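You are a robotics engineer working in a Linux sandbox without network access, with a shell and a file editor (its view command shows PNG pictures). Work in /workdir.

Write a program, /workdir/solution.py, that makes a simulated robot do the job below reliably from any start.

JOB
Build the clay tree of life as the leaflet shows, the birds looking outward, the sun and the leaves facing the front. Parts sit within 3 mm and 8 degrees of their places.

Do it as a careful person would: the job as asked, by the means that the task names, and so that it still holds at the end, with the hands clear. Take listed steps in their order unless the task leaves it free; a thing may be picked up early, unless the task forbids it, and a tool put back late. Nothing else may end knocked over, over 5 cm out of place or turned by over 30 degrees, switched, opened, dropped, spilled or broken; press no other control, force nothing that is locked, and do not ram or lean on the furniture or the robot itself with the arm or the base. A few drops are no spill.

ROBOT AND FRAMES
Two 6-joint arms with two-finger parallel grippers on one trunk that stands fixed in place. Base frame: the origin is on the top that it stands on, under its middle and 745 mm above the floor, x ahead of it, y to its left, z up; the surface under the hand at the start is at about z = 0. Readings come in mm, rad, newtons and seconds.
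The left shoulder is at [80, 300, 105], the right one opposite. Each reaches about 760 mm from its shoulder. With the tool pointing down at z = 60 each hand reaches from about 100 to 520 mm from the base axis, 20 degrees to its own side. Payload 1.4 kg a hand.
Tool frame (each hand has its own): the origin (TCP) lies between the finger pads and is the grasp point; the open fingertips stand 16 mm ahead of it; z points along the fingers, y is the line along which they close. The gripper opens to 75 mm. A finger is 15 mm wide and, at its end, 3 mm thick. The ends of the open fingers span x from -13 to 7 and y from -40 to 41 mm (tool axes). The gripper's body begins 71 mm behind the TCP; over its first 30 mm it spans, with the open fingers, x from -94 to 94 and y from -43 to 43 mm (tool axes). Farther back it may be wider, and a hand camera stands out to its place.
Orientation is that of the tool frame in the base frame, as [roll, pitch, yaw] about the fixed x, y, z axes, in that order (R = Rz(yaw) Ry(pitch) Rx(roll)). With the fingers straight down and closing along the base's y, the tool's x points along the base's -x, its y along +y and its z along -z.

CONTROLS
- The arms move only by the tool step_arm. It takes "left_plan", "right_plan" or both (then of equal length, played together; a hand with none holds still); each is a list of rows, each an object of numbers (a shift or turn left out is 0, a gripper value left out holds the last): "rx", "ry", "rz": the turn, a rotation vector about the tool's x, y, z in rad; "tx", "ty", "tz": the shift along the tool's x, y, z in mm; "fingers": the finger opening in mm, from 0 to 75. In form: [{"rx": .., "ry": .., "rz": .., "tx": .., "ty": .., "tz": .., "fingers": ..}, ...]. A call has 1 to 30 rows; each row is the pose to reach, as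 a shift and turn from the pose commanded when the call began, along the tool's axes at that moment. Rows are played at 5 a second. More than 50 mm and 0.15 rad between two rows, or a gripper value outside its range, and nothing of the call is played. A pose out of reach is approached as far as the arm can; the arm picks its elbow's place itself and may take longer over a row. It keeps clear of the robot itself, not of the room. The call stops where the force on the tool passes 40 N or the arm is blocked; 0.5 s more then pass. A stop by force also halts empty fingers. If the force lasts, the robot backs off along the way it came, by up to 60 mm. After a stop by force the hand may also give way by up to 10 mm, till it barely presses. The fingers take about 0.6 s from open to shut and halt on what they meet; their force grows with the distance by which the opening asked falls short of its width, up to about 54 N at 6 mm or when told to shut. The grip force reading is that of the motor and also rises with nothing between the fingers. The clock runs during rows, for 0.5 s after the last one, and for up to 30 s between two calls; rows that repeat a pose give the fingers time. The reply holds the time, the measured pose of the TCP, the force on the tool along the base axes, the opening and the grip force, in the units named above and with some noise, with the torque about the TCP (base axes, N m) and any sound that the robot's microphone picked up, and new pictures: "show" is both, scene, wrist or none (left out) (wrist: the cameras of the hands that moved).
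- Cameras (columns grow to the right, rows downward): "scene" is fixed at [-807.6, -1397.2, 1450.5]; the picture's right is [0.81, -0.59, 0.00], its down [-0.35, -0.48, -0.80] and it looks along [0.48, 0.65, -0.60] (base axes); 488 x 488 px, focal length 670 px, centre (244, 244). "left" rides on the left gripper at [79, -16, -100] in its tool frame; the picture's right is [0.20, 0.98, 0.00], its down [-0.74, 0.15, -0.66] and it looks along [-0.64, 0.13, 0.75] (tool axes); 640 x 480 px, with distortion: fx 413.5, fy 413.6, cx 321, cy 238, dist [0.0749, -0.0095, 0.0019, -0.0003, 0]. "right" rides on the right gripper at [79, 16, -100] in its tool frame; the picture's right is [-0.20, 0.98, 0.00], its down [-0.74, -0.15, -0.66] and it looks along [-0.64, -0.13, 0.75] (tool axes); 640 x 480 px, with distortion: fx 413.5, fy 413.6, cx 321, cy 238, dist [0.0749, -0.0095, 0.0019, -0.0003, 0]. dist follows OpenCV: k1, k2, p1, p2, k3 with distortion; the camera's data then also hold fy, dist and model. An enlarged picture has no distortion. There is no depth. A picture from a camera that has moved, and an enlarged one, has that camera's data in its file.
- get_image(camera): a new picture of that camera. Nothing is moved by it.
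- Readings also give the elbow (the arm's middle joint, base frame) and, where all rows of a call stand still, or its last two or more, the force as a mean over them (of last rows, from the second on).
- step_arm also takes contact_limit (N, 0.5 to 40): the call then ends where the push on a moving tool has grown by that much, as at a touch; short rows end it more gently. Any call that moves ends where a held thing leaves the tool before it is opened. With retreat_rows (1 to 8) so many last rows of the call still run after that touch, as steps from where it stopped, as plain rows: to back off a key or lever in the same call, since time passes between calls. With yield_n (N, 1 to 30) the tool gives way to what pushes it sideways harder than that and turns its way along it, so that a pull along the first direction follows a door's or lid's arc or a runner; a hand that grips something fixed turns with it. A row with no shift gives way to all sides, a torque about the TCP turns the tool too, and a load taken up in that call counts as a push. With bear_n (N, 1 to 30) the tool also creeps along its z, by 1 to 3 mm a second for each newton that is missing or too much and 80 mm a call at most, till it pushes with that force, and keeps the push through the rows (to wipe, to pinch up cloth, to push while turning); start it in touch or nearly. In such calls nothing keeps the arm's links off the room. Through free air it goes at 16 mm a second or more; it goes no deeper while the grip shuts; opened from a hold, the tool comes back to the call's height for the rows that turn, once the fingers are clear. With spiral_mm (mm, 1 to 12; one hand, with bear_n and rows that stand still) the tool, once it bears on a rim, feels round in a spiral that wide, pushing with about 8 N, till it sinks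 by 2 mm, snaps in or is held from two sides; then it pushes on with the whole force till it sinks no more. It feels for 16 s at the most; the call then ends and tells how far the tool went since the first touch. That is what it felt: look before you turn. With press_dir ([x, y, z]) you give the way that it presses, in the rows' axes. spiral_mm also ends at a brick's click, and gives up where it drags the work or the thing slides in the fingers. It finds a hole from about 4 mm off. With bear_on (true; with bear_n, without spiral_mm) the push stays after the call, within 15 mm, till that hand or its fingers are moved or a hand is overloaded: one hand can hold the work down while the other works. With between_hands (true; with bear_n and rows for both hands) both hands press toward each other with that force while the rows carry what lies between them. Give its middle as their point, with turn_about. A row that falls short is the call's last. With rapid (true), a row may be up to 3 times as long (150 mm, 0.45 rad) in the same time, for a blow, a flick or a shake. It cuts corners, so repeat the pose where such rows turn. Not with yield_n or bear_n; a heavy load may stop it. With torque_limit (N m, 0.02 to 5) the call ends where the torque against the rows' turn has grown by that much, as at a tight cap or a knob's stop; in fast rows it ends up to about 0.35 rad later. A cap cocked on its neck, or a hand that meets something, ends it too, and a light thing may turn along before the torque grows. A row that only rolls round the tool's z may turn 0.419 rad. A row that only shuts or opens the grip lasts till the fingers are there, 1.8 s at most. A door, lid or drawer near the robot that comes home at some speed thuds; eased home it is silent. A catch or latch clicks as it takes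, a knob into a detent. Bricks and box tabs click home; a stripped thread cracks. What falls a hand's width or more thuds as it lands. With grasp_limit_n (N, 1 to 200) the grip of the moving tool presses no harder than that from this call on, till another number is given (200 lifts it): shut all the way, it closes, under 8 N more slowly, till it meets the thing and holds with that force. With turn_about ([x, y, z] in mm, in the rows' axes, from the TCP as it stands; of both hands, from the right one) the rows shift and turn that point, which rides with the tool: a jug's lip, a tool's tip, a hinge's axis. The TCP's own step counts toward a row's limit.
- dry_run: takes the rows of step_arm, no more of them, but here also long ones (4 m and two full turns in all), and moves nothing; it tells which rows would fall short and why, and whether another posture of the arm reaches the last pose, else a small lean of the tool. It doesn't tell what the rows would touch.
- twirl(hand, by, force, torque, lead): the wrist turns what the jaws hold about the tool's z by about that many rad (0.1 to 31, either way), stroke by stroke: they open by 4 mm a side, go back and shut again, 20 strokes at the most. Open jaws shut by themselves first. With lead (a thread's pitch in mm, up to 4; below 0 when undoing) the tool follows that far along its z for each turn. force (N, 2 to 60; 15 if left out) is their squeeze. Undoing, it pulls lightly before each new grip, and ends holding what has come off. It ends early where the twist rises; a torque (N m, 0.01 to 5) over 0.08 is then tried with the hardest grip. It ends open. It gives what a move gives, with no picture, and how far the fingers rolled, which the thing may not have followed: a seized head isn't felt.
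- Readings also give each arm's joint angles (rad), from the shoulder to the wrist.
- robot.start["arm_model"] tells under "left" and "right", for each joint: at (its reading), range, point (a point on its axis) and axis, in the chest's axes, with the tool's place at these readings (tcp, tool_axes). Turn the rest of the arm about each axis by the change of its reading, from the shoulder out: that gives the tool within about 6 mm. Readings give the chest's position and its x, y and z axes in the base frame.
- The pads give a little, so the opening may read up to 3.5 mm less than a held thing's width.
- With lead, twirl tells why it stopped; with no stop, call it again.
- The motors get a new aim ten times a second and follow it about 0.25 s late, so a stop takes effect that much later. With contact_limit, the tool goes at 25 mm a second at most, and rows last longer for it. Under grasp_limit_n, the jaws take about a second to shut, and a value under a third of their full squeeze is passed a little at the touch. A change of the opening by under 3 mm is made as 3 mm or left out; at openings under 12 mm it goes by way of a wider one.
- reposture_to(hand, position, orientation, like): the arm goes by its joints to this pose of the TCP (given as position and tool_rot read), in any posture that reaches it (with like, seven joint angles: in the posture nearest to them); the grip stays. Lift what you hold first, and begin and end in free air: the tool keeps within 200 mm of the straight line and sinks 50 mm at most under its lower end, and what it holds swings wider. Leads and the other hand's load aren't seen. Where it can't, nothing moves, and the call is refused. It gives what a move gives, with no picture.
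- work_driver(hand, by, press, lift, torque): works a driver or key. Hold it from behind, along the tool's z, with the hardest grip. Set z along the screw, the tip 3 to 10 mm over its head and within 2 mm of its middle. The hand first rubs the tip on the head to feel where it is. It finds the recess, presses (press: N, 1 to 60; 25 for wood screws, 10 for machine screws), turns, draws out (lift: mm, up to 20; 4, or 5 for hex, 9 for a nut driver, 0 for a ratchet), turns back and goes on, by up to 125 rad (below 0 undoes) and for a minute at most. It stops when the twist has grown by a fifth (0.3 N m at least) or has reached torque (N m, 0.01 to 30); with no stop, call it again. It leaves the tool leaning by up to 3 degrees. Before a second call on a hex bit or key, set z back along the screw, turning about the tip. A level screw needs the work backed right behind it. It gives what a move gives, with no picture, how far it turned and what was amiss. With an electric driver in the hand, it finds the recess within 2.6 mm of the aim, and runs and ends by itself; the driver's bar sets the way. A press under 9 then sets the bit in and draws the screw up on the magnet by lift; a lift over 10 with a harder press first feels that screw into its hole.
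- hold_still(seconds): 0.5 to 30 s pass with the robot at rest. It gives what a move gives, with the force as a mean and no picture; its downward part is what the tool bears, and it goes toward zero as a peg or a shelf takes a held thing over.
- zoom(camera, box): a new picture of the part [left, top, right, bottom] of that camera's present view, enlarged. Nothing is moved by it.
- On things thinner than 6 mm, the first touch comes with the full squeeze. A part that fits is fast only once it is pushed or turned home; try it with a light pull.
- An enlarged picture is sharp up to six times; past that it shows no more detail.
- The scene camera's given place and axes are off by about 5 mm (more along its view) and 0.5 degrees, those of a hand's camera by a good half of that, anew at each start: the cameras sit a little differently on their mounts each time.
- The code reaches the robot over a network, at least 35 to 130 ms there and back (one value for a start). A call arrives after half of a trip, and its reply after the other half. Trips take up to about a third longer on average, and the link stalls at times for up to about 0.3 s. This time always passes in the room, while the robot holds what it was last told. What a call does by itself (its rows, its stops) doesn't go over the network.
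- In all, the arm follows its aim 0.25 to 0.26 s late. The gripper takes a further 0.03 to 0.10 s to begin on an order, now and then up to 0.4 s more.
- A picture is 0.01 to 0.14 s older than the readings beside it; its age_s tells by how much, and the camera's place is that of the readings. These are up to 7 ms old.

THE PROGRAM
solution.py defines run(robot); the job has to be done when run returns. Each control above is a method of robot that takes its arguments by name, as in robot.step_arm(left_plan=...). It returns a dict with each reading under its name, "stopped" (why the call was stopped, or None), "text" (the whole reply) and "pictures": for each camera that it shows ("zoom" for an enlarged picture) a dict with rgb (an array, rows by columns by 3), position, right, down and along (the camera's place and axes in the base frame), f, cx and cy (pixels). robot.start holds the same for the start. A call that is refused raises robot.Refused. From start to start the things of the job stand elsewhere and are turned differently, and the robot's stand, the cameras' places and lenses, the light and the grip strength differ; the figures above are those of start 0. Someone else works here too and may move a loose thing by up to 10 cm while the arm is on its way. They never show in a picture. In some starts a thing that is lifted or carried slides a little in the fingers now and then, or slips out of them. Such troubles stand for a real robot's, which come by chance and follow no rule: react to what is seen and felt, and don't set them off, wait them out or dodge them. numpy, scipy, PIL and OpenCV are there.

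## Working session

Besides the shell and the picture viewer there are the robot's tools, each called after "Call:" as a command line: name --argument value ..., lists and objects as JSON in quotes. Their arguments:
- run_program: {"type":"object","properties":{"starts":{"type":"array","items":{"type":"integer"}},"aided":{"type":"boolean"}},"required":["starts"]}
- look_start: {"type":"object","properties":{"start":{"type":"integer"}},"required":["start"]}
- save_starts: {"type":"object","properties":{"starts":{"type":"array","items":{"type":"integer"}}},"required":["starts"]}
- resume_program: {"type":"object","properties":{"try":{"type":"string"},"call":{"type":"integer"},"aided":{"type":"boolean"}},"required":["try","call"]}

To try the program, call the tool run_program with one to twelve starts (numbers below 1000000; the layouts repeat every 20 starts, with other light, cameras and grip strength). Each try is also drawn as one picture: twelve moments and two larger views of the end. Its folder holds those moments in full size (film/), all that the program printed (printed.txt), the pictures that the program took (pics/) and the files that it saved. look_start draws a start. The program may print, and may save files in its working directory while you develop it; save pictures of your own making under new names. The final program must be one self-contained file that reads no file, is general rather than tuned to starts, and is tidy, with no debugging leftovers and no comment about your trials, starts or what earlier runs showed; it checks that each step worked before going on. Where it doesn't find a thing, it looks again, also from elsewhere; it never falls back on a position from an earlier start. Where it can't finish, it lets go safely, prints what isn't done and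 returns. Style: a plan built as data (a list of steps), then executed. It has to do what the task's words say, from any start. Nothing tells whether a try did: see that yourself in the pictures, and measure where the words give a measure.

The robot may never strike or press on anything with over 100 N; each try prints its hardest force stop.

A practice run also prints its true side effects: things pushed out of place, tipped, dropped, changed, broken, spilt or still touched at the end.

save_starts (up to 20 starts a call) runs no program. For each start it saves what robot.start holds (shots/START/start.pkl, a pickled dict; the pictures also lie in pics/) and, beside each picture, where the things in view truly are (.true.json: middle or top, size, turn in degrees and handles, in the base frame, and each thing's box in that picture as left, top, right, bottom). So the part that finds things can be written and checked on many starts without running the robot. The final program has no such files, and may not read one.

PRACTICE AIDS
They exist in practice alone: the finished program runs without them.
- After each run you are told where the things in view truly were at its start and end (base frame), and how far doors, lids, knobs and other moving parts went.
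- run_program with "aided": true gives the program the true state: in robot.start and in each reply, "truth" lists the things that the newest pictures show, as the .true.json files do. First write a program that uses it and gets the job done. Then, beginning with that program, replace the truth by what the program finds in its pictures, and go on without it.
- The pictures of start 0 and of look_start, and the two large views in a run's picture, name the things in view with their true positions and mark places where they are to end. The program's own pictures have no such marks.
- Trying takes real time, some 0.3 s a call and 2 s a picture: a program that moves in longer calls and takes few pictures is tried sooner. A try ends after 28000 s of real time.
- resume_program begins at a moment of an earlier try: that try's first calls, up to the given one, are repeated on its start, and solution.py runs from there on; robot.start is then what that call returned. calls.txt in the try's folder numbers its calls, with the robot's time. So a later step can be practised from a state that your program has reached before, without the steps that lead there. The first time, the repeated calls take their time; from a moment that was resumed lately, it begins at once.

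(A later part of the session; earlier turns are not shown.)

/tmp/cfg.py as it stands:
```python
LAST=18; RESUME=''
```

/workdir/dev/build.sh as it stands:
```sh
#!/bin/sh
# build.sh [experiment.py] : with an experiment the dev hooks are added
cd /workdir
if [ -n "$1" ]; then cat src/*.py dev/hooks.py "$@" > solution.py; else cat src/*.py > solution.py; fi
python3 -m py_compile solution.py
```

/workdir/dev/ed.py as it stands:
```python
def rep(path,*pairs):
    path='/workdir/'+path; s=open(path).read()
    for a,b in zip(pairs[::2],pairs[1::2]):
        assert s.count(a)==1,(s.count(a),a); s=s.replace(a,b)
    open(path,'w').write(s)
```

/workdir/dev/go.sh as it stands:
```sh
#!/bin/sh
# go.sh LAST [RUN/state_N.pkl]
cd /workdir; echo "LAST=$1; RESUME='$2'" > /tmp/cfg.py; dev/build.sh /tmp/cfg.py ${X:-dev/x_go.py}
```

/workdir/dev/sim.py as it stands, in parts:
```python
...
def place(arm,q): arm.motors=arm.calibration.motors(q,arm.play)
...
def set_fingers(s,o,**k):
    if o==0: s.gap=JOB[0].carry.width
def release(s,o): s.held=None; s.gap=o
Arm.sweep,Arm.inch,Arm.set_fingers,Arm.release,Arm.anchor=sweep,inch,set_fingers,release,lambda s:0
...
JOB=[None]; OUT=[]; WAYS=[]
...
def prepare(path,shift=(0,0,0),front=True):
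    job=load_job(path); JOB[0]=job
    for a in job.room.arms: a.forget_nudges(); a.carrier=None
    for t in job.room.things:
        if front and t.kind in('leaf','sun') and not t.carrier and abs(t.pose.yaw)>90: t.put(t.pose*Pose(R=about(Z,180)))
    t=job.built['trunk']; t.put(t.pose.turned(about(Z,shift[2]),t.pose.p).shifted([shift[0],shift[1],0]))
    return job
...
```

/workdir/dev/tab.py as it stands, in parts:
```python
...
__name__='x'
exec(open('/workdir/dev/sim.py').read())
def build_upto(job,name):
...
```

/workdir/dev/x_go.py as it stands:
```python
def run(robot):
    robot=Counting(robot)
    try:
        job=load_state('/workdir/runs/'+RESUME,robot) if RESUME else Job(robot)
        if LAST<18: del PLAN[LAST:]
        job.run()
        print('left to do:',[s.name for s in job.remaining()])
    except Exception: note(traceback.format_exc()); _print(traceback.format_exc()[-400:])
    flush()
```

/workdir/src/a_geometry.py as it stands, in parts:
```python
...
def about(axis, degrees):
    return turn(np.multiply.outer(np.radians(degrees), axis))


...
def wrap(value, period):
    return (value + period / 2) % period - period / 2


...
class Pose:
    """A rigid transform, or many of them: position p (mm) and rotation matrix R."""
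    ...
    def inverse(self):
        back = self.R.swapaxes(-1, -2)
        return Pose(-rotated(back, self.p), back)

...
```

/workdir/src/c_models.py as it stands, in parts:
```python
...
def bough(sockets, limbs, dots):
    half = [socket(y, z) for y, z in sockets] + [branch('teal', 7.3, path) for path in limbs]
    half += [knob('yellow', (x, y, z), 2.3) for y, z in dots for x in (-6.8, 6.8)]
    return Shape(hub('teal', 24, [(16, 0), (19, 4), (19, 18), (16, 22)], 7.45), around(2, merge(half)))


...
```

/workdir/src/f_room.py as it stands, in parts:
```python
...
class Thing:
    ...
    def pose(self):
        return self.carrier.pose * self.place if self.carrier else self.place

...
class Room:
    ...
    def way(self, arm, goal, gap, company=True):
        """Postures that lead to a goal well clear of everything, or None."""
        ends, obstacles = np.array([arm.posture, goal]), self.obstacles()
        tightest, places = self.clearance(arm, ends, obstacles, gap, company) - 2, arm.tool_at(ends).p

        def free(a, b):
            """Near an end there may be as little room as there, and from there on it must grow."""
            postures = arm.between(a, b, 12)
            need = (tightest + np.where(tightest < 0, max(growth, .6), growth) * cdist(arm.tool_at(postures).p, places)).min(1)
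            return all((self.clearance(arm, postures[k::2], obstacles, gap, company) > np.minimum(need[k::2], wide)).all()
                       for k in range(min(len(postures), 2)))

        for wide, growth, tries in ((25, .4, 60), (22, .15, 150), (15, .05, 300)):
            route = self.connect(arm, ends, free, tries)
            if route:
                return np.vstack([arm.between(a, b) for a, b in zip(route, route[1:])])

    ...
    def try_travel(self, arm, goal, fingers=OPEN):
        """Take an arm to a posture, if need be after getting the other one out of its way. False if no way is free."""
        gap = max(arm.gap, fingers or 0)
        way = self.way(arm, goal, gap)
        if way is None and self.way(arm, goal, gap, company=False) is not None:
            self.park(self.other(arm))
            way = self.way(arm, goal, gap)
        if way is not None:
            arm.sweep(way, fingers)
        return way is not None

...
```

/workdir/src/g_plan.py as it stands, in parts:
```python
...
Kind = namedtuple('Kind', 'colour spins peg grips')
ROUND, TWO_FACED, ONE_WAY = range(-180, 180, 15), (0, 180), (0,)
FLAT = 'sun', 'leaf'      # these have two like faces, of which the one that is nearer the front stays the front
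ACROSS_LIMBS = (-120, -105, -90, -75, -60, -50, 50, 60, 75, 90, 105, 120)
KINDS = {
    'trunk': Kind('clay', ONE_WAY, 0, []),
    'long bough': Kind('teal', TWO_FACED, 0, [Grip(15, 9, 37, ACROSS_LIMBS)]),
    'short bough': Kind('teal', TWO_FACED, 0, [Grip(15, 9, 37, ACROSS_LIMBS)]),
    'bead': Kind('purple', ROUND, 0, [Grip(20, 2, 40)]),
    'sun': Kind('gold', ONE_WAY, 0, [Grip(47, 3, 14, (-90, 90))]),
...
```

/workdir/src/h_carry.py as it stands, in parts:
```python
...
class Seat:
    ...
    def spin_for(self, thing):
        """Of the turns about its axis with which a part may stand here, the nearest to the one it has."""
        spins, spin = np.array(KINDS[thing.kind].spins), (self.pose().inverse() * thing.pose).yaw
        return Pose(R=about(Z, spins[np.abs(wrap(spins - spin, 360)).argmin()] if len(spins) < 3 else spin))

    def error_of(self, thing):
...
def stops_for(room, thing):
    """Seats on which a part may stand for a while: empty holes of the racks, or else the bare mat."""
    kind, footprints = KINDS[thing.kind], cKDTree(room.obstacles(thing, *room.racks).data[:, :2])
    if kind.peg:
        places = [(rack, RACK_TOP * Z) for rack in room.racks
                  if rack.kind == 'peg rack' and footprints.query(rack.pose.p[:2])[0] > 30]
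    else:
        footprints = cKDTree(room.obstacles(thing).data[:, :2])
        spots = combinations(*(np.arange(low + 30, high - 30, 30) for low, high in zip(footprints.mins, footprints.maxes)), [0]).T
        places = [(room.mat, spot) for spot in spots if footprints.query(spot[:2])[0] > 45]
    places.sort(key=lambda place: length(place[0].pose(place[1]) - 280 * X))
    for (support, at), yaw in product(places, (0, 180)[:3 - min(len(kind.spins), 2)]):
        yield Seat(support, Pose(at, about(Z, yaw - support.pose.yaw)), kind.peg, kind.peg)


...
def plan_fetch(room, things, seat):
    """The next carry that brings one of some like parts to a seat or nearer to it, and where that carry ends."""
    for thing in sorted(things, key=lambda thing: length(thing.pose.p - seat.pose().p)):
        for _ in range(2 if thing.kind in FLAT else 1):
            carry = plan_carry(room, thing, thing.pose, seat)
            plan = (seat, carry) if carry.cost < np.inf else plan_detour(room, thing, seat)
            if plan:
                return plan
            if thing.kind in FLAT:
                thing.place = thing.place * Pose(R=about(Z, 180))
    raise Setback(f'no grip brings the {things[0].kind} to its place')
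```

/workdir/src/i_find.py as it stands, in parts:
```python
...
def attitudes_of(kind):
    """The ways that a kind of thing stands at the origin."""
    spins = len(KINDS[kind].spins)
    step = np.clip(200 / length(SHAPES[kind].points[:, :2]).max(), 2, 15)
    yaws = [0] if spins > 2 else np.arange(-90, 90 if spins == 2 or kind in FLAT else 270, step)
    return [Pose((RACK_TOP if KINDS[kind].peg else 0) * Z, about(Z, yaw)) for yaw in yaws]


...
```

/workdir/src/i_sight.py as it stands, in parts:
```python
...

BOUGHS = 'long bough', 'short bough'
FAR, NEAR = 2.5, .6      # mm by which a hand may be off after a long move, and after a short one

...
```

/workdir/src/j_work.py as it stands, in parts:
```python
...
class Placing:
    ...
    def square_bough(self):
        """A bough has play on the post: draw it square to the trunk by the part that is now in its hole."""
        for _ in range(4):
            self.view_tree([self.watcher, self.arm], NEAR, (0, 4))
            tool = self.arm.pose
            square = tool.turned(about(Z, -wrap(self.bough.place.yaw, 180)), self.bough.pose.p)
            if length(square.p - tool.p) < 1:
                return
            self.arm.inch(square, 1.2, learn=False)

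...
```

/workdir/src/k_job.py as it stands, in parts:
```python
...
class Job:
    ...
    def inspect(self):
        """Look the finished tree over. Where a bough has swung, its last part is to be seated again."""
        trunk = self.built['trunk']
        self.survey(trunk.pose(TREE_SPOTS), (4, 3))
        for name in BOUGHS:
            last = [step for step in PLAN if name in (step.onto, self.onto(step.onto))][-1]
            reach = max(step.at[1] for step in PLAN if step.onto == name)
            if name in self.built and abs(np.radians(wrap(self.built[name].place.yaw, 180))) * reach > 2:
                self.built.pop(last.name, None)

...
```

```bash
cd /workdir/dev; cat > /tmp/e1.py <<'E'
from ed import rep
rep('src/f_room.py',
"""        for wide, growth, tries in ((25, .4, 60), (22, .15, 150), (15, .05, 300)):
""","""        if tightest[1] < -2:
            return None
        for wide, growth, tries in ((25, .4, 60), (22, .15, 120), (15, .05, 200)):
""",
"""        gap = max(arm.gap, fingers or 0)
        way = self.way(arm, goal, gap)
""","""        if fingers and fingers < arm.gap - 3:
            arm.set_fingers(fingers)
        gap = max(arm.gap, fingers or 0)
        way = self.way(arm, goal, gap)
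""")
rep('src/g_plan.py',"ROUND, TWO_FACED, ONE_WAY = range(-180, 180, 15), (0, 180), (0,)","ROUND, ONE_WAY = range(-180, 180, 15), (0,)",
"FLAT = 'sun', 'leaf'      # these have two like faces, of which the one that is nearer the front stays the front",
"BOUGHS = 'long bough', 'short bough'\nTWO_FACED = 'sun', 'leaf', *BOUGHS      # of their two like faces, the one that is nearer the front stays the front",
"'long bough': Kind('teal', TWO_FACED,","'long bough': Kind('teal', ONE_WAY,","'short bough': Kind('teal', TWO_FACED,","'short bough': Kind('teal', ONE_WAY,")
rep('src/i_sight.py',"BOUGHS = 'long bough', 'short bough'\n","")
rep('src/h_carry.py',"for _ in range(2 if thing.kind in FLAT else 1):","for _ in range(2 if thing.kind in TWO_FACED else 1):","if thing.kind in FLAT:","if thing.kind in TWO_FACED:",
"""        spins, spin = np.array(KINDS[thing.kind].spins), (self.pose().inverse() * thing.pose).yaw
        return Pose(R=about(Z, spins[np.abs(wrap(spins - spin, 360)).argmin()] if len(spins) < 3 else spin))
""","""        return Pose(R=about(Z, (self.pose().inverse() * thing.pose).yaw if KINDS[thing.kind].spins == ROUND else 0))
""",
"(0, 180)[:3 - min(len(kind.spins), 2)]","(0,) if kind.spins == ROUND else (0, 180)")
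rep('src/i_find.py',"""    spins = len(KINDS[kind].spins)
""","","yaws = [0] if spins > 2 else np.arange(-90, 90 if spins == 2 or kind in FLAT else 270, step)","yaws = [0] if KINDS[kind].spins == ROUND else np.arange(-90, 90 if kind in TWO_FACED else 270, step)")
rep('src/j_work.py',"-wrap(self.bough.place.yaw, 180)","-self.bough.place.yaw")
rep('src/k_job.py',"wrap(self.built[name].place.yaw, 180)","self.built[name].place.yaw")
rep('dev/sim.py',"t.kind in('leaf','sun')","t.kind in TWO_FACED","    if o==0: s.gap=JOB[0].carry.width\n","    if o is not None: s.gap=o or JOB[0].carry.width\n")
E
PYTHONPATH=. python3 /tmp/e1.py; (OMP_NUM_THREADS=1 python3 sim.py 016_start26/state_0.pkl > /tmp/s20.txt 2>&1 &  OMP_NUM_THREADS=1 python3 sim.py 016_start24/state_0.pkl > /tmp/s27.txt 2>&1; wait); tail -n 11 /tmp/s20.txt; tail -n 2 /tmp/s27.txt; grep -c '!!' /tmp/s20.txt /tmp/s27.txt
```

```text
bead          [331. 463.] left  yaw 105 -> 0 pitch 35 cost 4.8 watcher [   6. -265.   91.] angle 76 (1s)
short bough   [ 460. -259.] right yaw 50 -> 50 pitch 30 cost 7.5 watcher [-193.  169.  112.] angle 72 (1s)
sun           [ 331. -342.] right yaw 90 -> 90 pitch 5 cost 5.0 (7s)
sun           [240. -42.] left  yaw -90 -> -90 pitch 40 cost 2.8 watcher [-192. -170.  112.] angle 102 (1s)
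yellow flower [246. 406.] left  yaw 75 -> -75 pitch 30 cost 3.9 watcher [-192. -170.  112.] angle 89 (2s)
yellow flower [ 246. -168.] left  yaw -105 -> -75 pitch 25 cost 3.2 watcher [-230. -115.  112.] angle 77 (2s)
bird          [331. 346.] left  yaw 95 -> -85 pitch 28 cost 5.6 watcher [-204. -231.  166.] angle 92 (3s)
bird          [ 245. -225.] left  yaw -90 -> -90 pitch 35 cost 3.0 watcher [-230. -115.  112.] angle 92 (2s)
candle        [246. 462.] left  yaw -1 -> -60 pitch 40 cost 3.7 watcher [-192. -170.  112.] angle 80 (2s)
candle        [ 246. -342.] right yaw -62 -> 90 pitch 40 cost 4.1 watcher [-230.  114.  112.] angle 91 (2s)
[((60, 0), 1), ((60, 2), 26), ((60, 3), 10), ((60, 4), 28), ((60, 5), 5), ((60, 6), 1), ((120, 5), 1)] 12.0 [1497]
candle        [ 225. -341.] right yaw -47 -> 90 pitch 40 cost 3.9 watcher [-193.  170.  111.] angle 102 (3s)
[((60, 0), 1), ((60, 2), 28), ((60, 3), 11), ((60, 4), 20), ((60, 5), 8), ((60, 8), 1), ((120, 6), 1)] 13.0 [1446]
/tmp/s20.txt:0
/tmp/s27.txt:0
```

```bash
cd /workdir; dev/go.sh 18; df -h /workdir | tail -1; du -sh runs; free -g | head -2
```

```text
/dev/vda        252G  2.7G   79G   4% /
1.2G	runs
               total        used        free      shared  buff/cache   available
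Mem:               3           0           3           0           0           3
```

Call:
run_program --starts '[28,29,30,31,32,33,34,35,36,37]' --aided true

```text
start 28: the program ran to its end; ended at 2821 s after 1102 calls; force stops 0; side effects: none; picture: runs/017_start28/film.png
truly, at the start (base frame, mm): tree trunk middle [330.0, 95.0, 90.0], turned -90.0 degrees; long bough middle [460.0, 315.0, 35.0], turned -90.0 degrees; trunk bead middle [330.0, 462.0, 29.0], turned -90.0 degrees; short bough middle [460.0, -260.0, 32.0], turned -90.0 degrees; clay sun middle [330.0, -342.0, 47.0], turned -90.0 degrees; clay leaf middle [330.0, 289.0, 37.0], turned -90.0 degrees; pink clay flower middle [245.0, 346.0, 33.0], turned -90.0 degrees; candle holder middle [245.0, 288.0, 29.0], turned -90.0 degrees; yellow clay flower middle [245.0, 404.0, 33.0], turned -90.0 degrees; clay bird middle [330.0, 347.0, 37.0], turned -90.0 degrees; thin candle middle [245.0, 462.0, 47.0], turned -90.0 degrees; clay leaf middle [245.0, -283.0, 37.0], turned -90.0 degrees; candle holder middle [330.0, -226.0, 29.0], turned -90.0 degrees; thin candle middle [245.0, -342.0, 47.0], turned -90.0 degrees; clay pear middle [330.0, 404.0, 33.0], turned -90.0 degrees; clay apple middle [330.0, -284.0, 31.0], turned -90.0 degrees
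truly, at the end (base frame, mm): tree trunk middle [330.0, 95.0, 90.0], turned -90.0 degrees; long bough middle [332.0, 95.0, 95.0], turned -90.0 degrees; trunk bead middle [332.0, 95.0, 111.0], turned 169.0 degrees; short bough middle [332.0, 96.0, 154.0], turned -89.0 degrees; clay sun middle [332.0, 96.0, 191.0], turned -90.0 degrees; clay leaf middle [332.0, 151.0, 101.0], turned -89.0 degrees; pink clay flower middle [333.0, 195.0, 107.0], turned -109.0 degrees; candle holder middle [332.0, 243.0, 123.0], turned -105.0 degrees; yellow clay flower middle [332.0, 145.0, 165.0], turned 119.0 degrees; clay bird middle [331.0, 188.0, 187.0], turned 86.0 degrees; thin candle middle [333.0, 243.0, 163.0], turned -165.0 degrees; clay leaf middle [332.0, 41.0, 101.0], turned -90.0 degrees; pink clay flower middle [332.0, -5.0, 107.0], turned -90.0 degrees; candle holder middle [332.0, -52.0, 123.0], turned -88.0 degrees; yellow clay flower middle [333.0, 46.0, 165.0], turned -58.0 degrees; clay bird middle [333.0, 3.0, 187.0], turned -88.0 degrees
left to do: []

start 29: the program ran to its end; ended at 1056 s after 441 calls; force stops 1, the hardest at 40 N; side effects: tree pear is still touched; picture: runs/017_start29/film.png
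truly, at the start (base frame, mm): tree trunk middle [330.0, 95.0, 90.0], turned -90.0 degrees; long bough middle [460.0, 315.0, 35.0], turned -90.0 degrees; trunk bead middle [330.0, 462.0, 29.0], turned -90.0 degrees; short bough middle [460.0, -260.0, 32.0], turned -90.0 degrees; clay sun middle [330.0, -342.0, 47.0], turned -90.0 degrees; clay leaf middle [330.0, 289.0, 37.0], turned -90.0 degrees; pink clay flower middle [245.0, 346.0, 33.0], turned -90.0 degrees; candle holder middle [245.0, 288.0, 29.0], turned -90.0 degrees; yellow clay flower middle [245.0, 404.0, 33.0], turned -90.0 degrees; clay bird middle [330.0, 347.0, 37.0], turned -90.0 degrees; thin candle middle [245.0, 462.0, 47.0], turned -90.0 degrees; clay leaf middle [245.0, -283.0, 37.0], turned -90.0 degrees; pink clay flower middle [330.0, -168.0, 33.0], turned -90.0 degrees; candle holder middle [330.0, -226.0, 29.0], turned -90.0 degrees; clay bird middle [245.0, -225.0, 37.0], turned -90.0 degrees; thin candle middle [245.0, -342.0, 47.0], turned -90.0 degrees
truly, at the end (base frame, mm): tree trunk middle [273.0, 85.0, 90.0], turned -100.0 degrees; long bough middle [459.0, 315.0, 35.0], turned -90.0 degrees; trunk bead middle [329.0, 462.0, 29.0], turned -90.0 degrees; short bough middle [460.0, -260.0, 32.0], turned -90.0 degrees; clay sun middle [330.0, -342.0, 47.0], turned -90.0 degrees; clay leaf middle [330.0, 288.0, 37.0], turned -90.0 degrees; pink clay flower middle [244.0, 346.0, 33.0], turned -90.0 degrees; candle holder middle [245.0, 288.0, 29.0], turned -90.0 degrees; yellow clay flower middle [244.0, 404.0, 33.0], turned -90.0 degrees; clay bird middle [329.0, 347.0, 37.0], turned -90.0 degrees; thin candle middle [244.0, 462.0, 47.0], turned -90.0 degrees; clay leaf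 middle [245.0, -284.0, 37.0], turned -90.0 degrees; pink clay flower middle [330.0, -168.0, 33.0], turned -90.0 degrees; candle holder middle [330.0, -226.0, 29.0], turned -90.0 degrees; yellow clay flower middle [245.0, -168.0, 33.0], turned -90.0 degrees; clay bird middle [245.0, -225.0, 37.0], turned -90.0 degrees
left to do: ['pear', 'apple', 'long bough', 'left leaf', 'right leaf', 'left pink flower', 'right pink flower', 'left holder', 'right holder', 'bead', 'short bough', 'sun', 'left yellow flower', 'right yellow flower', 'left bird', 'right bird', 'left candle', 'right candle']

start 30: the program ran to its end; ended at 2632 s after 989 calls; force stops 0; side effects: none; picture: runs/017_start30/film.png
truly, at the start (base frame, mm): tree trunk middle [330.0, 95.0, 90.0], turned -90.0 degrees; long bough middle [460.0, 315.0, 35.0], turned -90.0 degrees; trunk bead middle [330.0, 462.0, 29.0], turned -90.0 degrees; short bough middle [460.0, -260.0, 32.0], turned -90.0 degrees; clay sun middle [330.0, -342.0, 47.0], turned -90.0 degrees; clay leaf middle [330.0, 289.0, 37.0], turned -90.0 degrees; pink clay flower middle [245.0, 346.0, 33.0], turned -90.0 degrees; candle holder middle [245.0, 288.0, 29.0], turned -90.0 degrees; yellow clay flower middle [245.0, 404.0, 33.0], turned -90.0 degrees; clay bird middle [330.0, 347.0, 37.0], turned -90.0 degrees; thin candle middle [245.0, 462.0, 47.0], turned -90.0 degrees; clay leaf middle [245.0, -283.0, 37.0], turned -90.0 degrees; candle holder middle [330.0, -226.0, 29.0], turned -90.0 degrees; clay bird middle [245.0, -225.0, 37.0], turned -90.0 degrees; thin candle middle [245.0, -342.0, 47.0], turned -90.0 degrees; clay pear middle [330.0, 404.0, 33.0], turned -90.0 degrees
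truly, at the end (base frame, mm): tree trunk middle [330.0, 95.0, 90.0], turned -90.0 degrees; long bough middle [333.0, 95.0, 95.0], turned -90.0 degrees; trunk bead middle [330.0, 462.0, 29.0], turned -90.0 degrees; short bough middle [460.0, -260.0, 32.0], turned -90.0 degrees; clay sun middle [330.0, -342.0, 47.0], turned -90.0 degrees; clay leaf middle [333.0, 150.0, 101.0], turned -85.0 degrees; pink clay flower middle [333.0, 195.0, 107.0], turned -106.0 degrees; candle holder middle [333.0, 243.0, 123.0], turned -88.0 degrees; yellow clay flower middle [245.0, 404.0, 33.0], turned -90.0 degrees; clay bird middle [330.0, 347.0, 37.0], turned -90.0 degrees; thin candle middle [245.0, 462.0, 47.0], turned -90.0 degrees; clay leaf middle [332.0, 41.0, 101.0], turned -86.0 degrees; pink clay flower middle [332.0, -5.0, 107.0], turned -90.0 degrees; candle holder middle [351.0, -235.0, 27.0], turned -90.0 degrees; yellow clay flower middle [245.0, -168.0, 33.0], turned -90.0 degrees; clay bird middle [245.0, -225.0, 37.0], turned -90.0 degrees
left to do: ['right holder', 'bead', 'short bough', 'sun', 'left yellow flower', 'right yellow flower', 'left bird', 'right bird', 'left candle', 'right candle']

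start 31: the program ran to its end; ended at 1690 s after 694 calls; force stops 0; side effects: none; picture: runs/017_start31/film.png
truly, at the start (base frame, mm): tree trunk middle [330.0, 95.0, 90.0], turned -90.0 degrees; long bough middle [460.0, 315.0, 35.0], turned -90.0 degrees; trunk bead middle [330.0, 462.0, 29.0], turned -90.0 degrees; short bough middle [460.0, -260.0, 32.0], turned -90.0 degrees; clay sun middle [330.0, -342.0, 47.0], turned -90.0 degrees; yellow clay flower middle [245.0, 404.0, 33.0], turned -90.0 degrees; clay bird middle [330.0, 347.0, 37.0], turned -90.0 degrees; thin candle middle [245.0, 462.0, 47.0], turned -90.0 degrees; clay leaf middle [245.0, -283.0, 37.0], turned -90.0 degrees; pink clay flower middle [330.0, -168.0, 33.0], turned -90.0 degrees; candle holder middle [330.0, -226.0, 29.0], turned -90.0 degrees; yellow clay flower middle [245.0, -168.0, 33.0], turned -90.0 degrees; clay bird middle [245.0, -225.0, 37.0], turned -90.0 degrees; thin candle middle [245.0, -342.0, 47.0], turned -90.0 degrees; clay pear middle [330.0, 404.0, 33.0], turned -90.0 degrees; clay apple middle [330.0, -284.0, 31.0], turned -90.0 degrees
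truly, at the end (base frame, mm): tree trunk middle [330.0, 95.0, 90.0], turned -90.0 degrees; long bough middle [332.0, 95.0, 95.0], turned -87.0 degrees; trunk bead middle [330.0, 462.0, 29.0], turned -90.0 degrees; short bough middle [460.0, -260.0, 32.0], turned -90.0 degrees; clay leaf middle [330.0, 151.0, 101.0], turned -89.0 degrees; pink clay flower middle [245.0, 346.0, 33.0], turned -90.0 degrees; candle holder middle [245.0, 288.0, 29.0], turned -90.0 degrees; yellow clay flower middle [245.0, 404.0, 33.0], turned -90.0 degrees; clay bird middle [330.0, 347.0, 37.0], turned -90.0 degrees; thin candle middle [245.0, 462.0, 47.0], turned -90.0 degrees; clay leaf middle [335.0, 41.0, 101.0], turned -98.0 degrees; pink clay flower middle [330.0, -168.0, 33.0], turned -90.0 degrees; candle holder middle [330.0, -226.0, 29.0], turned -90.0 degrees; yellow clay flower middle [245.0, -168.0, 33.0], turned -90.0 degrees; clay bird middle [245.0, -225.0, 37.0], turned -90.0 degrees; thin candle middle [245.0, -342.0, 47.0], turned -90.0 degrees
left to do: ['right leaf', 'left pink flower', 'right pink flower', 'left holder', 'right holder', 'bead', 'short bough', 'sun', 'left yellow flower', 'right yellow flower', 'left bird', 'right bird', 'left candle', 'right candle']

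start 32: the program ran to its end; ended at 4653 s after 1668 calls; force stops 0; side effects: none; picture: runs/017_start32/film.png
truly, at the start (base frame, mm): tree trunk middle [330.0, 95.0, 90.0], turned -90.0 degrees; long bough middle [460.0, 315.0, 35.0], turned -90.0 degrees; trunk bead middle [330.0, 462.0, 29.0], turned -90.0 degrees; short bough middle [460.0, -260.0, 32.0], turned -90.0 degrees; clay sun middle [330.0, -342.0, 47.0], turned -90.0 degrees; clay leaf middle [330.0, 289.0, 37.0], turned -90.0 degrees; pink clay flower middle [245.0, 346.0, 33.0], turned -90.0 degrees; candle holder middle [245.0, 288.0, 29.0], turned -90.0 degrees; yellow clay flower middle [245.0, 404.0, 33.0], turned -90.0 degrees; clay bird middle [330.0, 347.0, 37.0], turned -90.0 degrees; thin candle middle [245.0, 462.0, 47.0], turned -90.0 degrees; clay leaf middle [245.0, -283.0, 37.0], turned -90.0 degrees; pink clay flower middle [330.0, -168.0, 33.0], turned -90.0 degrees; candle holder middle [330.0, -226.0, 29.0], turned -90.0 degrees; clay bird middle [245.0, -225.0, 37.0], turned -90.0 degrees; thin candle middle [245.0, -342.0, 47.0], turned -90.0 degrees
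truly, at the end (base frame, mm): tree trunk middle [330.0, 95.0, 90.0], turned -90.0 degrees; long bough middle [333.0, 96.0, 95.0], turned -90.0 degrees; trunk bead middle [332.0, 96.0, 111.0], turned 163.0 degrees; short bough middle [332.0, 95.0, 154.0], turned -91.0 degrees; clay sun middle [333.0, 95.0, 191.0], turned -90.0 degrees; clay leaf middle [333.0, 151.0, 101.0], turned -94.0 degrees; pink clay flower middle [333.0, 196.0, 107.0], turned -106.0 degrees; candle holder middle [332.0, 244.0, 123.0], turned 179.0 degrees; yellow clay flower middle [334.0, 146.0, 165.0], turned 116.0 degrees; clay bird middle [334.0, 189.0, 187.0], turned 88.0 degrees; thin candle middle [332.0, 243.0, 163.0], turned -159.0 degrees; clay leaf middle [333.0, 41.0, 101.0], turned -87.0 degrees; pink clay flower middle [333.0, -4.0, 107.0], turned -90.0 degrees; candle holder middle [333.0, -52.0, 123.0], turned -89.0 degrees; yellow clay flower middle [332.0, 46.0, 165.0], turned -106.0 degrees; clay bird middle [331.0, 3.0, 187.0], turned -87.0 degrees
left to do: ['left leaf', 'right leaf', 'bead', 'left candle', 'right candle']

start 33: the program ran to its end; ended at 2919 s after 1059 calls; force stops 0; side effects: none; picture: runs/017_start33/film.png
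truly, at the start (base frame, mm): tree trunk middle [330.0, 95.0, 90.0], turned -90.0 degrees; long bough middle [460.0, 315.0, 35.0], turned -90.0 degrees; trunk bead middle [330.0, 462.0, 29.0], turned -90.0 degrees; short bough middle [460.0, -260.0, 32.0], turned -90.0 degrees; clay sun middle [330.0, -342.0, 47.0], turned -90.0 degrees; clay leaf middle [330.0, 289.0, 37.0], turned -90.0 degrees; pink clay flower middle [245.0, 346.0, 33.0], turned -90.0 degrees; candle holder middle [245.0, 288.0, 29.0], turned -90.0 degrees; yellow clay flower middle [245.0, 404.0, 33.0], turned -90.0 degrees; clay bird middle [330.0, 347.0, 37.0], turned -90.0 degrees; thin candle middle [245.0, 462.0, 47.0], turned -90.0 degrees; clay leaf middle [245.0, -283.0, 37.0], turned -90.0 degrees; candle holder middle [330.0, -226.0, 29.0], turned -90.0 degrees; yellow clay flower middle [245.0, -168.0, 33.0], turned -90.0 degrees; thin candle middle [245.0, -342.0, 47.0], turned -90.0 degrees; clay pear middle [330.0, 404.0, 33.0], turned -90.0 degrees
truly, at the end (base frame, mm): tree trunk middle [330.0, 95.0, 90.0], turned -90.0 degrees; long bough middle [332.0, 95.0, 95.0], turned -90.0 degrees; trunk bead middle [332.0, 96.0, 111.0], turned 159.0 degrees; short bough middle [536.0, -264.0, 19.0], turned -93.0 degrees; clay sun middle [330.0, -342.0, 47.0], turned -90.0 degrees; clay leaf middle [333.0, 151.0, 101.0], turned -90.0 degrees; pink clay flower middle [333.0, 195.0, 107.0], turned -108.0 degrees; candle holder middle [334.0, 243.0, 123.0], turned -85.0 degrees; yellow clay flower middle [245.0, 404.0, 33.0], turned -90.0 degrees; clay bird middle [330.0, 347.0, 37.0], turned -90.0 degrees; thin candle middle [245.0, 462.0, 47.0], turned -90.0 degrees; clay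 leaf middle [332.0, 41.0, 101.0], turned -91.0 degrees; pink clay flower middle [332.0, -4.0, 107.0], turned -87.0 degrees; candle holder middle [331.0, -53.0, 123.0], turned -81.0 degrees; yellow clay flower middle [245.0, -168.0, 33.0], turned -90.0 degrees; clay bird middle [245.0, -225.0, 37.0], turned -90.0 degrees
left to do: ['short bough', 'sun', 'left yellow flower', 'right yellow flower', 'left bird', 'right bird', 'left candle', 'right candle']

start 34: the program ran to its end; ended at 2882 s after 1037 calls; force stops 0; side effects: none; picture: runs/017_start34/film.png
truly, at the start (base frame, mm): tree trunk middle [330.0, 95.0, 90.0], turned -90.0 degrees; long bough middle [460.0, 315.0, 35.0], turned -90.0 degrees; trunk bead middle [330.0, 462.0, 29.0], turned -90.0 degrees; short bough middle [460.0, -260.0, 32.0], turned -90.0 degrees; clay sun middle [330.0, -342.0, 47.0], turned -90.0 degrees; clay leaf middle [330.0, 289.0, 37.0], turned -90.0 degrees; pink clay flower middle [245.0, 346.0, 33.0], turned -90.0 degrees; candle holder middle [245.0, 288.0, 29.0], turned -90.0 degrees; yellow clay flower middle [245.0, 404.0, 33.0], turned -90.0 degrees; clay bird middle [330.0, 347.0, 37.0], turned -90.0 degrees; thin candle middle [245.0, 462.0, 47.0], turned -90.0 degrees; clay leaf middle [245.0, -283.0, 37.0], turned -90.0 degrees; pink clay flower middle [330.0, -168.0, 33.0], turned -90.0 degrees; candle holder middle [330.0, -226.0, 29.0], turned -90.0 degrees; clay bird middle [245.0, -225.0, 37.0], turned -90.0 degrees; thin candle middle [245.0, -342.0, 47.0], turned -90.0 degrees
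truly, at the end (base frame, mm): tree trunk middle [330.0, 95.0, 90.0], turned -90.0 degrees; long bough middle [332.0, 95.0, 95.0], turned -90.0 degrees; trunk bead middle [332.0, 96.0, 111.0], turned 165.0 degrees; short bough middle [333.0, 95.0, 154.0], turned -90.0 degrees; clay sun middle [332.0, 95.0, 191.0], turned -90.0 degrees; clay leaf middle [333.0, 150.0, 101.0], turned -87.0 degrees; pink clay flower middle [333.0, 194.0, 107.0], turned -106.0 degrees; candle holder middle [333.0, 243.0, 123.0], turned -106.0 degrees; yellow clay flower middle [333.0, 146.0, 165.0], turned 118.0 degrees; clay bird middle [334.0, 188.0, 187.0], turned 89.0 degrees; thin candle middle [332.0, 243.0, 163.0], turned -163.0 degrees; clay leaf middle [332.0, 40.0, 101.0], turned -90.0 degrees; pink clay flower middle [332.0, -6.0, 107.0], turned -91.0 degrees; candle holder middle [331.0, -54.0, 123.0], turned -88.0 degrees; yellow clay flower middle [332.0, 45.0, 165.0], turned -106.0 degrees; clay bird middle [332.0, 2.0, 187.0], turned -89.0 degrees
left to do: ['left candle']

start 35: the program ran to its end; ended at 2253 s after 903 calls; force stops 0; side effects: none; picture: runs/017_start35/film.png
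truly, at the start (base frame, mm): tree trunk middle [330.0, 95.0, 90.0], turned -90.0 degrees; long bough middle [460.0, 315.0, 35.0], turned -90.0 degrees; trunk bead middle [330.0, 462.0, 29.0], turned -90.0 degrees; short bough middle [460.0, -260.0, 32.0], turned -90.0 degrees; clay sun middle [330.0, -342.0, 47.0], turned -90.0 degrees; clay leaf middle [330.0, 289.0, 37.0], turned -90.0 degrees; pink clay flower middle [245.0, 346.0, 33.0], turned -90.0 degrees; candle holder middle [245.0, 288.0, 29.0], turned -90.0 degrees; yellow clay flower middle [245.0, 404.0, 33.0], turned -90.0 degrees; clay bird middle [330.0, 347.0, 37.0], turned -90.0 degrees; thin candle middle [245.0, 462.0, 47.0], turned -90.0 degrees; clay leaf middle [245.0, -283.0, 37.0], turned -90.0 degrees; candle holder middle [330.0, -226.0, 29.0], turned -90.0 degrees; clay bird middle [245.0, -225.0, 37.0], turned -90.0 degrees; thin candle middle [245.0, -342.0, 47.0], turned -90.0 degrees; clay pear middle [330.0, 404.0, 33.0], turned -90.0 degrees
truly, at the end (base frame, mm): tree trunk middle [331.0, 96.0, 90.0], turned -90.0 degrees; long bough middle [333.0, 95.0, 95.0], turned -88.0 degrees; trunk bead middle [330.0, 462.0, 29.0], turned -90.0 degrees; short bough middle [460.0, -260.0, 32.0], turned -90.0 degrees; clay sun middle [330.0, -342.0, 47.0], turned -90.0 degrees; clay leaf middle [331.0, 151.0, 101.0], turned -87.0 degrees; pink clay flower middle [329.0, 195.0, 107.0], turned -100.0 degrees; candle holder middle [327.0, 243.0, 123.0], turned -111.0 degrees; yellow clay flower middle [245.0, 404.0, 33.0], turned -90.0 degrees; clay bird middle [330.0, 347.0, 37.0], turned -90.0 degrees; thin candle middle [245.0, 462.0, 47.0], turned -90.0 degrees; clay leaf middle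 [335.0, 41.0, 101.0], turned -99.0 degrees; pink clay flower middle [337.0, -4.0, 107.0], turned -85.0 degrees; candle holder middle [328.0, -244.0, 39.0], turned -56.0 degrees; yellow clay flower middle [245.0, -168.0, 33.0], turned -90.0 degrees; clay bird middle [245.0, -225.0, 37.0], turned -90.0 degrees
left to do: ['right leaf', 'right holder', 'bead', 'short bough', 'sun', 'left yellow flower', 'right yellow flower', 'left bird', 'right bird', 'left candle', 'right candle']

start 36: the program ran to its end; ended at 2275 s after 899 calls; force stops 0; side effects: none; picture: runs/017_start36/film.png
truly, at the start (base frame, mm): tree trunk middle [330.0, 95.0, 90.0], turned -90.0 degrees; long bough middle [460.0, 315.0, 35.0], turned -90.0 degrees; trunk bead middle [330.0, 462.0, 29.0], turned -90.0 degrees; short bough middle [460.0, -260.0, 32.0], turned -90.0 degrees; clay sun middle [330.0, -342.0, 47.0], turned -90.0 degrees; clay leaf middle [330.0, 289.0, 37.0], turned -90.0 degrees; pink clay flower middle [245.0, 346.0, 33.0], turned -90.0 degrees; candle holder middle [245.0, 288.0, 29.0], turned -90.0 degrees; yellow clay flower middle [245.0, 404.0, 33.0], turned -90.0 degrees; clay bird middle [330.0, 347.0, 37.0], turned -90.0 degrees; clay leaf middle [245.0, -283.0, 37.0], turned -90.0 degrees; candle holder middle [330.0, -226.0, 29.0], turned -90.0 degrees; yellow clay flower middle [245.0, -168.0, 33.0], turned -90.0 degrees; thin candle middle [245.0, -342.0, 47.0], turned -90.0 degrees; clay pear middle [330.0, 404.0, 33.0], turned -90.0 degrees; clay apple middle [330.0, -284.0, 31.0], turned -90.0 degrees
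truly, at the end (base frame, mm): tree trunk middle [330.0, 95.0, 90.0], turned -90.0 degrees; long bough middle [332.0, 95.0, 95.0], turned -90.0 degrees; trunk bead middle [332.0, 96.0, 111.0], turned 167.0 degrees; short bough middle [333.0, 95.0, 154.0], turned -90.0 degrees; clay sun middle [332.0, 95.0, 191.0], turned -90.0 degrees; clay leaf middle [332.0, 151.0, 101.0], turned -91.0 degrees; pink clay flower middle [332.0, 195.0, 107.0], turned -106.0 degrees; candle holder middle [332.0, 243.0, 123.0], turned -90.0 degrees; yellow clay flower middle [333.0, 145.0, 165.0], turned 120.0 degrees; clay bird middle [333.0, 188.0, 187.0], turned 90.0 degrees; thin candle middle [332.0, 244.0, 163.0], turned -157.0 degrees; clay leaf middle [332.0, 40.0, 101.0], turned -91.0 degrees; pink clay flower middle [333.0, -5.0, 107.0], turned -90.0 degrees; candle holder middle [333.0, -54.0, 123.0], turned -87.0 degrees; yellow clay flower middle [333.0, 45.0, 165.0], turned -109.0 degrees; clay bird middle [333.0, 2.0, 187.0], turned -90.0 degrees
left to do: []

start 37: the program ran to its end; ended at 2500 s after 962 calls; force stops 0; side effects: none; picture: runs/017_start37/film.png
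truly, at the start (base frame, mm): tree trunk middle [330.0, 95.0, 90.0], turned -90.0 degrees; long bough middle [460.0, 315.0, 35.0], turned -90.0 degrees; trunk bead middle [330.0, 462.0, 29.0], turned -90.0 degrees; short bough middle [460.0, -260.0, 32.0], turned -90.0 degrees; clay sun middle [330.0, -342.0, 47.0], turned -90.0 degrees; clay leaf middle [330.0, 289.0, 37.0], turned -90.0 degrees; pink clay flower middle [245.0, 346.0, 33.0], turned -90.0 degrees; candle holder middle [245.0, 288.0, 29.0], turned -90.0 degrees; yellow clay flower middle [245.0, 404.0, 33.0], turned -90.0 degrees; clay bird middle [330.0, 347.0, 37.0], turned -90.0 degrees; thin candle middle [245.0, 462.0, 47.0], turned -90.0 degrees; clay leaf middle [245.0, -283.0, 37.0], turned -90.0 degrees; pink clay flower middle [330.0, -168.0, 33.0], turned -90.0 degrees; candle holder middle [330.0, -226.0, 29.0], turned -90.0 degrees; clay bird middle [245.0, -225.0, 37.0], turned -90.0 degrees; thin candle middle [245.0, -342.0, 47.0], turned -90.0 degrees
truly, at the end (base frame, mm): tree trunk middle [330.0, 95.0, 90.0], turned -90.0 degrees; long bough middle [332.0, 95.0, 95.0], turned -90.0 degrees; trunk bead middle [333.0, 95.0, 111.0], turned 158.0 degrees; short bough middle [332.0, 95.0, 154.0], turned -90.0 degrees; clay sun middle [333.0, 95.0, 191.0], turned -90.0 degrees; clay leaf middle [333.0, 151.0, 101.0], turned -89.0 degrees; pink clay flower middle [333.0, 195.0, 107.0], turned -106.0 degrees; candle holder middle [332.0, 243.0, 123.0], turned -92.0 degrees; yellow clay flower middle [333.0, 146.0, 165.0], turned 121.0 degrees; clay bird middle [332.0, 188.0, 187.0], turned 94.0 degrees; thin candle middle [332.0, 243.0, 163.0], turned -151.0 degrees; clay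 leaf middle [332.0, 40.0, 101.0], turned -91.0 degrees; pink clay flower middle [332.0, -6.0, 107.0], turned -89.0 degrees; candle holder middle [332.0, -54.0, 123.0], turned -62.0 degrees; yellow clay flower middle [332.0, 46.0, 165.0], turned -105.0 degrees; clay bird middle [333.0, 2.0, 187.0], turned -89.0 degrees
left to do: []
```

```bash
cd /workdir; for n in 28 29 30 31 32 33 34 35 36 37; do echo "== $n"; awk '/STEP/{s=$3" "$4" "$5} /PRINT Set/{print $1,s,":",substr($0,index($0,"Setback")+9,75)}' runs/017_start$n/log.txt | uniq -f1 -c | head -9; done
```

```text
== 28
      1 [233] right leaf  : the peg rack is not where it was.
      1 [489] right holder  : the fingers did not close on the holder.
      1 [712] sun   : the trunk is not where it was.
      1 [903] right bird  : the left arm stopped: out of reach.
== 29
      1 [95] pear   : the trunk is not where it was.
      1 [130] pear   : the left arm stopped: stopped in row 21 (left hand): the force on the tool 
      4 [241] pear   : the pear does not go onto its seat.
== 30
      1 [199] left leaf  : the leaf does not sit right.
      1 [275] right leaf  : the peg rack is not where it was.
      1 [539] right holder  : the right arm stopped: stopped in row 3 (right hand): the held thing left t
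      1 [549] right holder  : the fingers did not close on the holder.
      4 [658] right holder  : no holder is to be seen.
== 31
      1 [224] right leaf  : the peg rack is not where it was.
      5 [338] right leaf  : the leaf does not sit right.
== 32
      1 [218] right leaf  : the peg rack is not where it was.
      1 [409] left holder  : the trunk is not where it was.
      1 [671] sun   : the trunk is not where it was.
      4 [996] left leaf  : no grip brings the leaf to its place.
      5 [1222] left leaf  : no leaf is to be seen.
== 33
      1 [224] right leaf  : the peg rack is not where it was.
      1 [519] short bough  : the right arm stopped: stopped in row 5 (right hand): the held thing left t
      5 [628] short bough  : no short bough is to be seen.
== 34
      1 [241] right leaf  : the peg rack is not where it was.
      1 [614] sun   : the trunk is not where it was.
      6 [912] left candle  : no grip brings the candle to its place.
== 35
      1 [253] right leaf  : the peg rack is not where it was.
      1 [363] right leaf  : the leaf does not sit right.
      1 [562] right holder  : the right arm stopped: stopped in row 1 (right hand): the held thing left t
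      1 [572] right holder  : the fingers did not close on the holder.
      1 [668] right leaf  : the leaf does not sit right.
      1 [672] right leaf  : the leaf is not where it was.
      1 [796] right leaf  : the leaf does not sit right.
      1 [800] right leaf  : the leaf is not where it was.
      1 [899] right leaf  : the leaf does not sit right.
== 36
      1 [231] right leaf  : the peg rack is not where it was.
      1 [580] sun   : the trunk is not where it was.
== 37
      1 [231] right leaf  : the peg rack is not where it was.
      1 [605] sun   : the trunk is not where it was.
```

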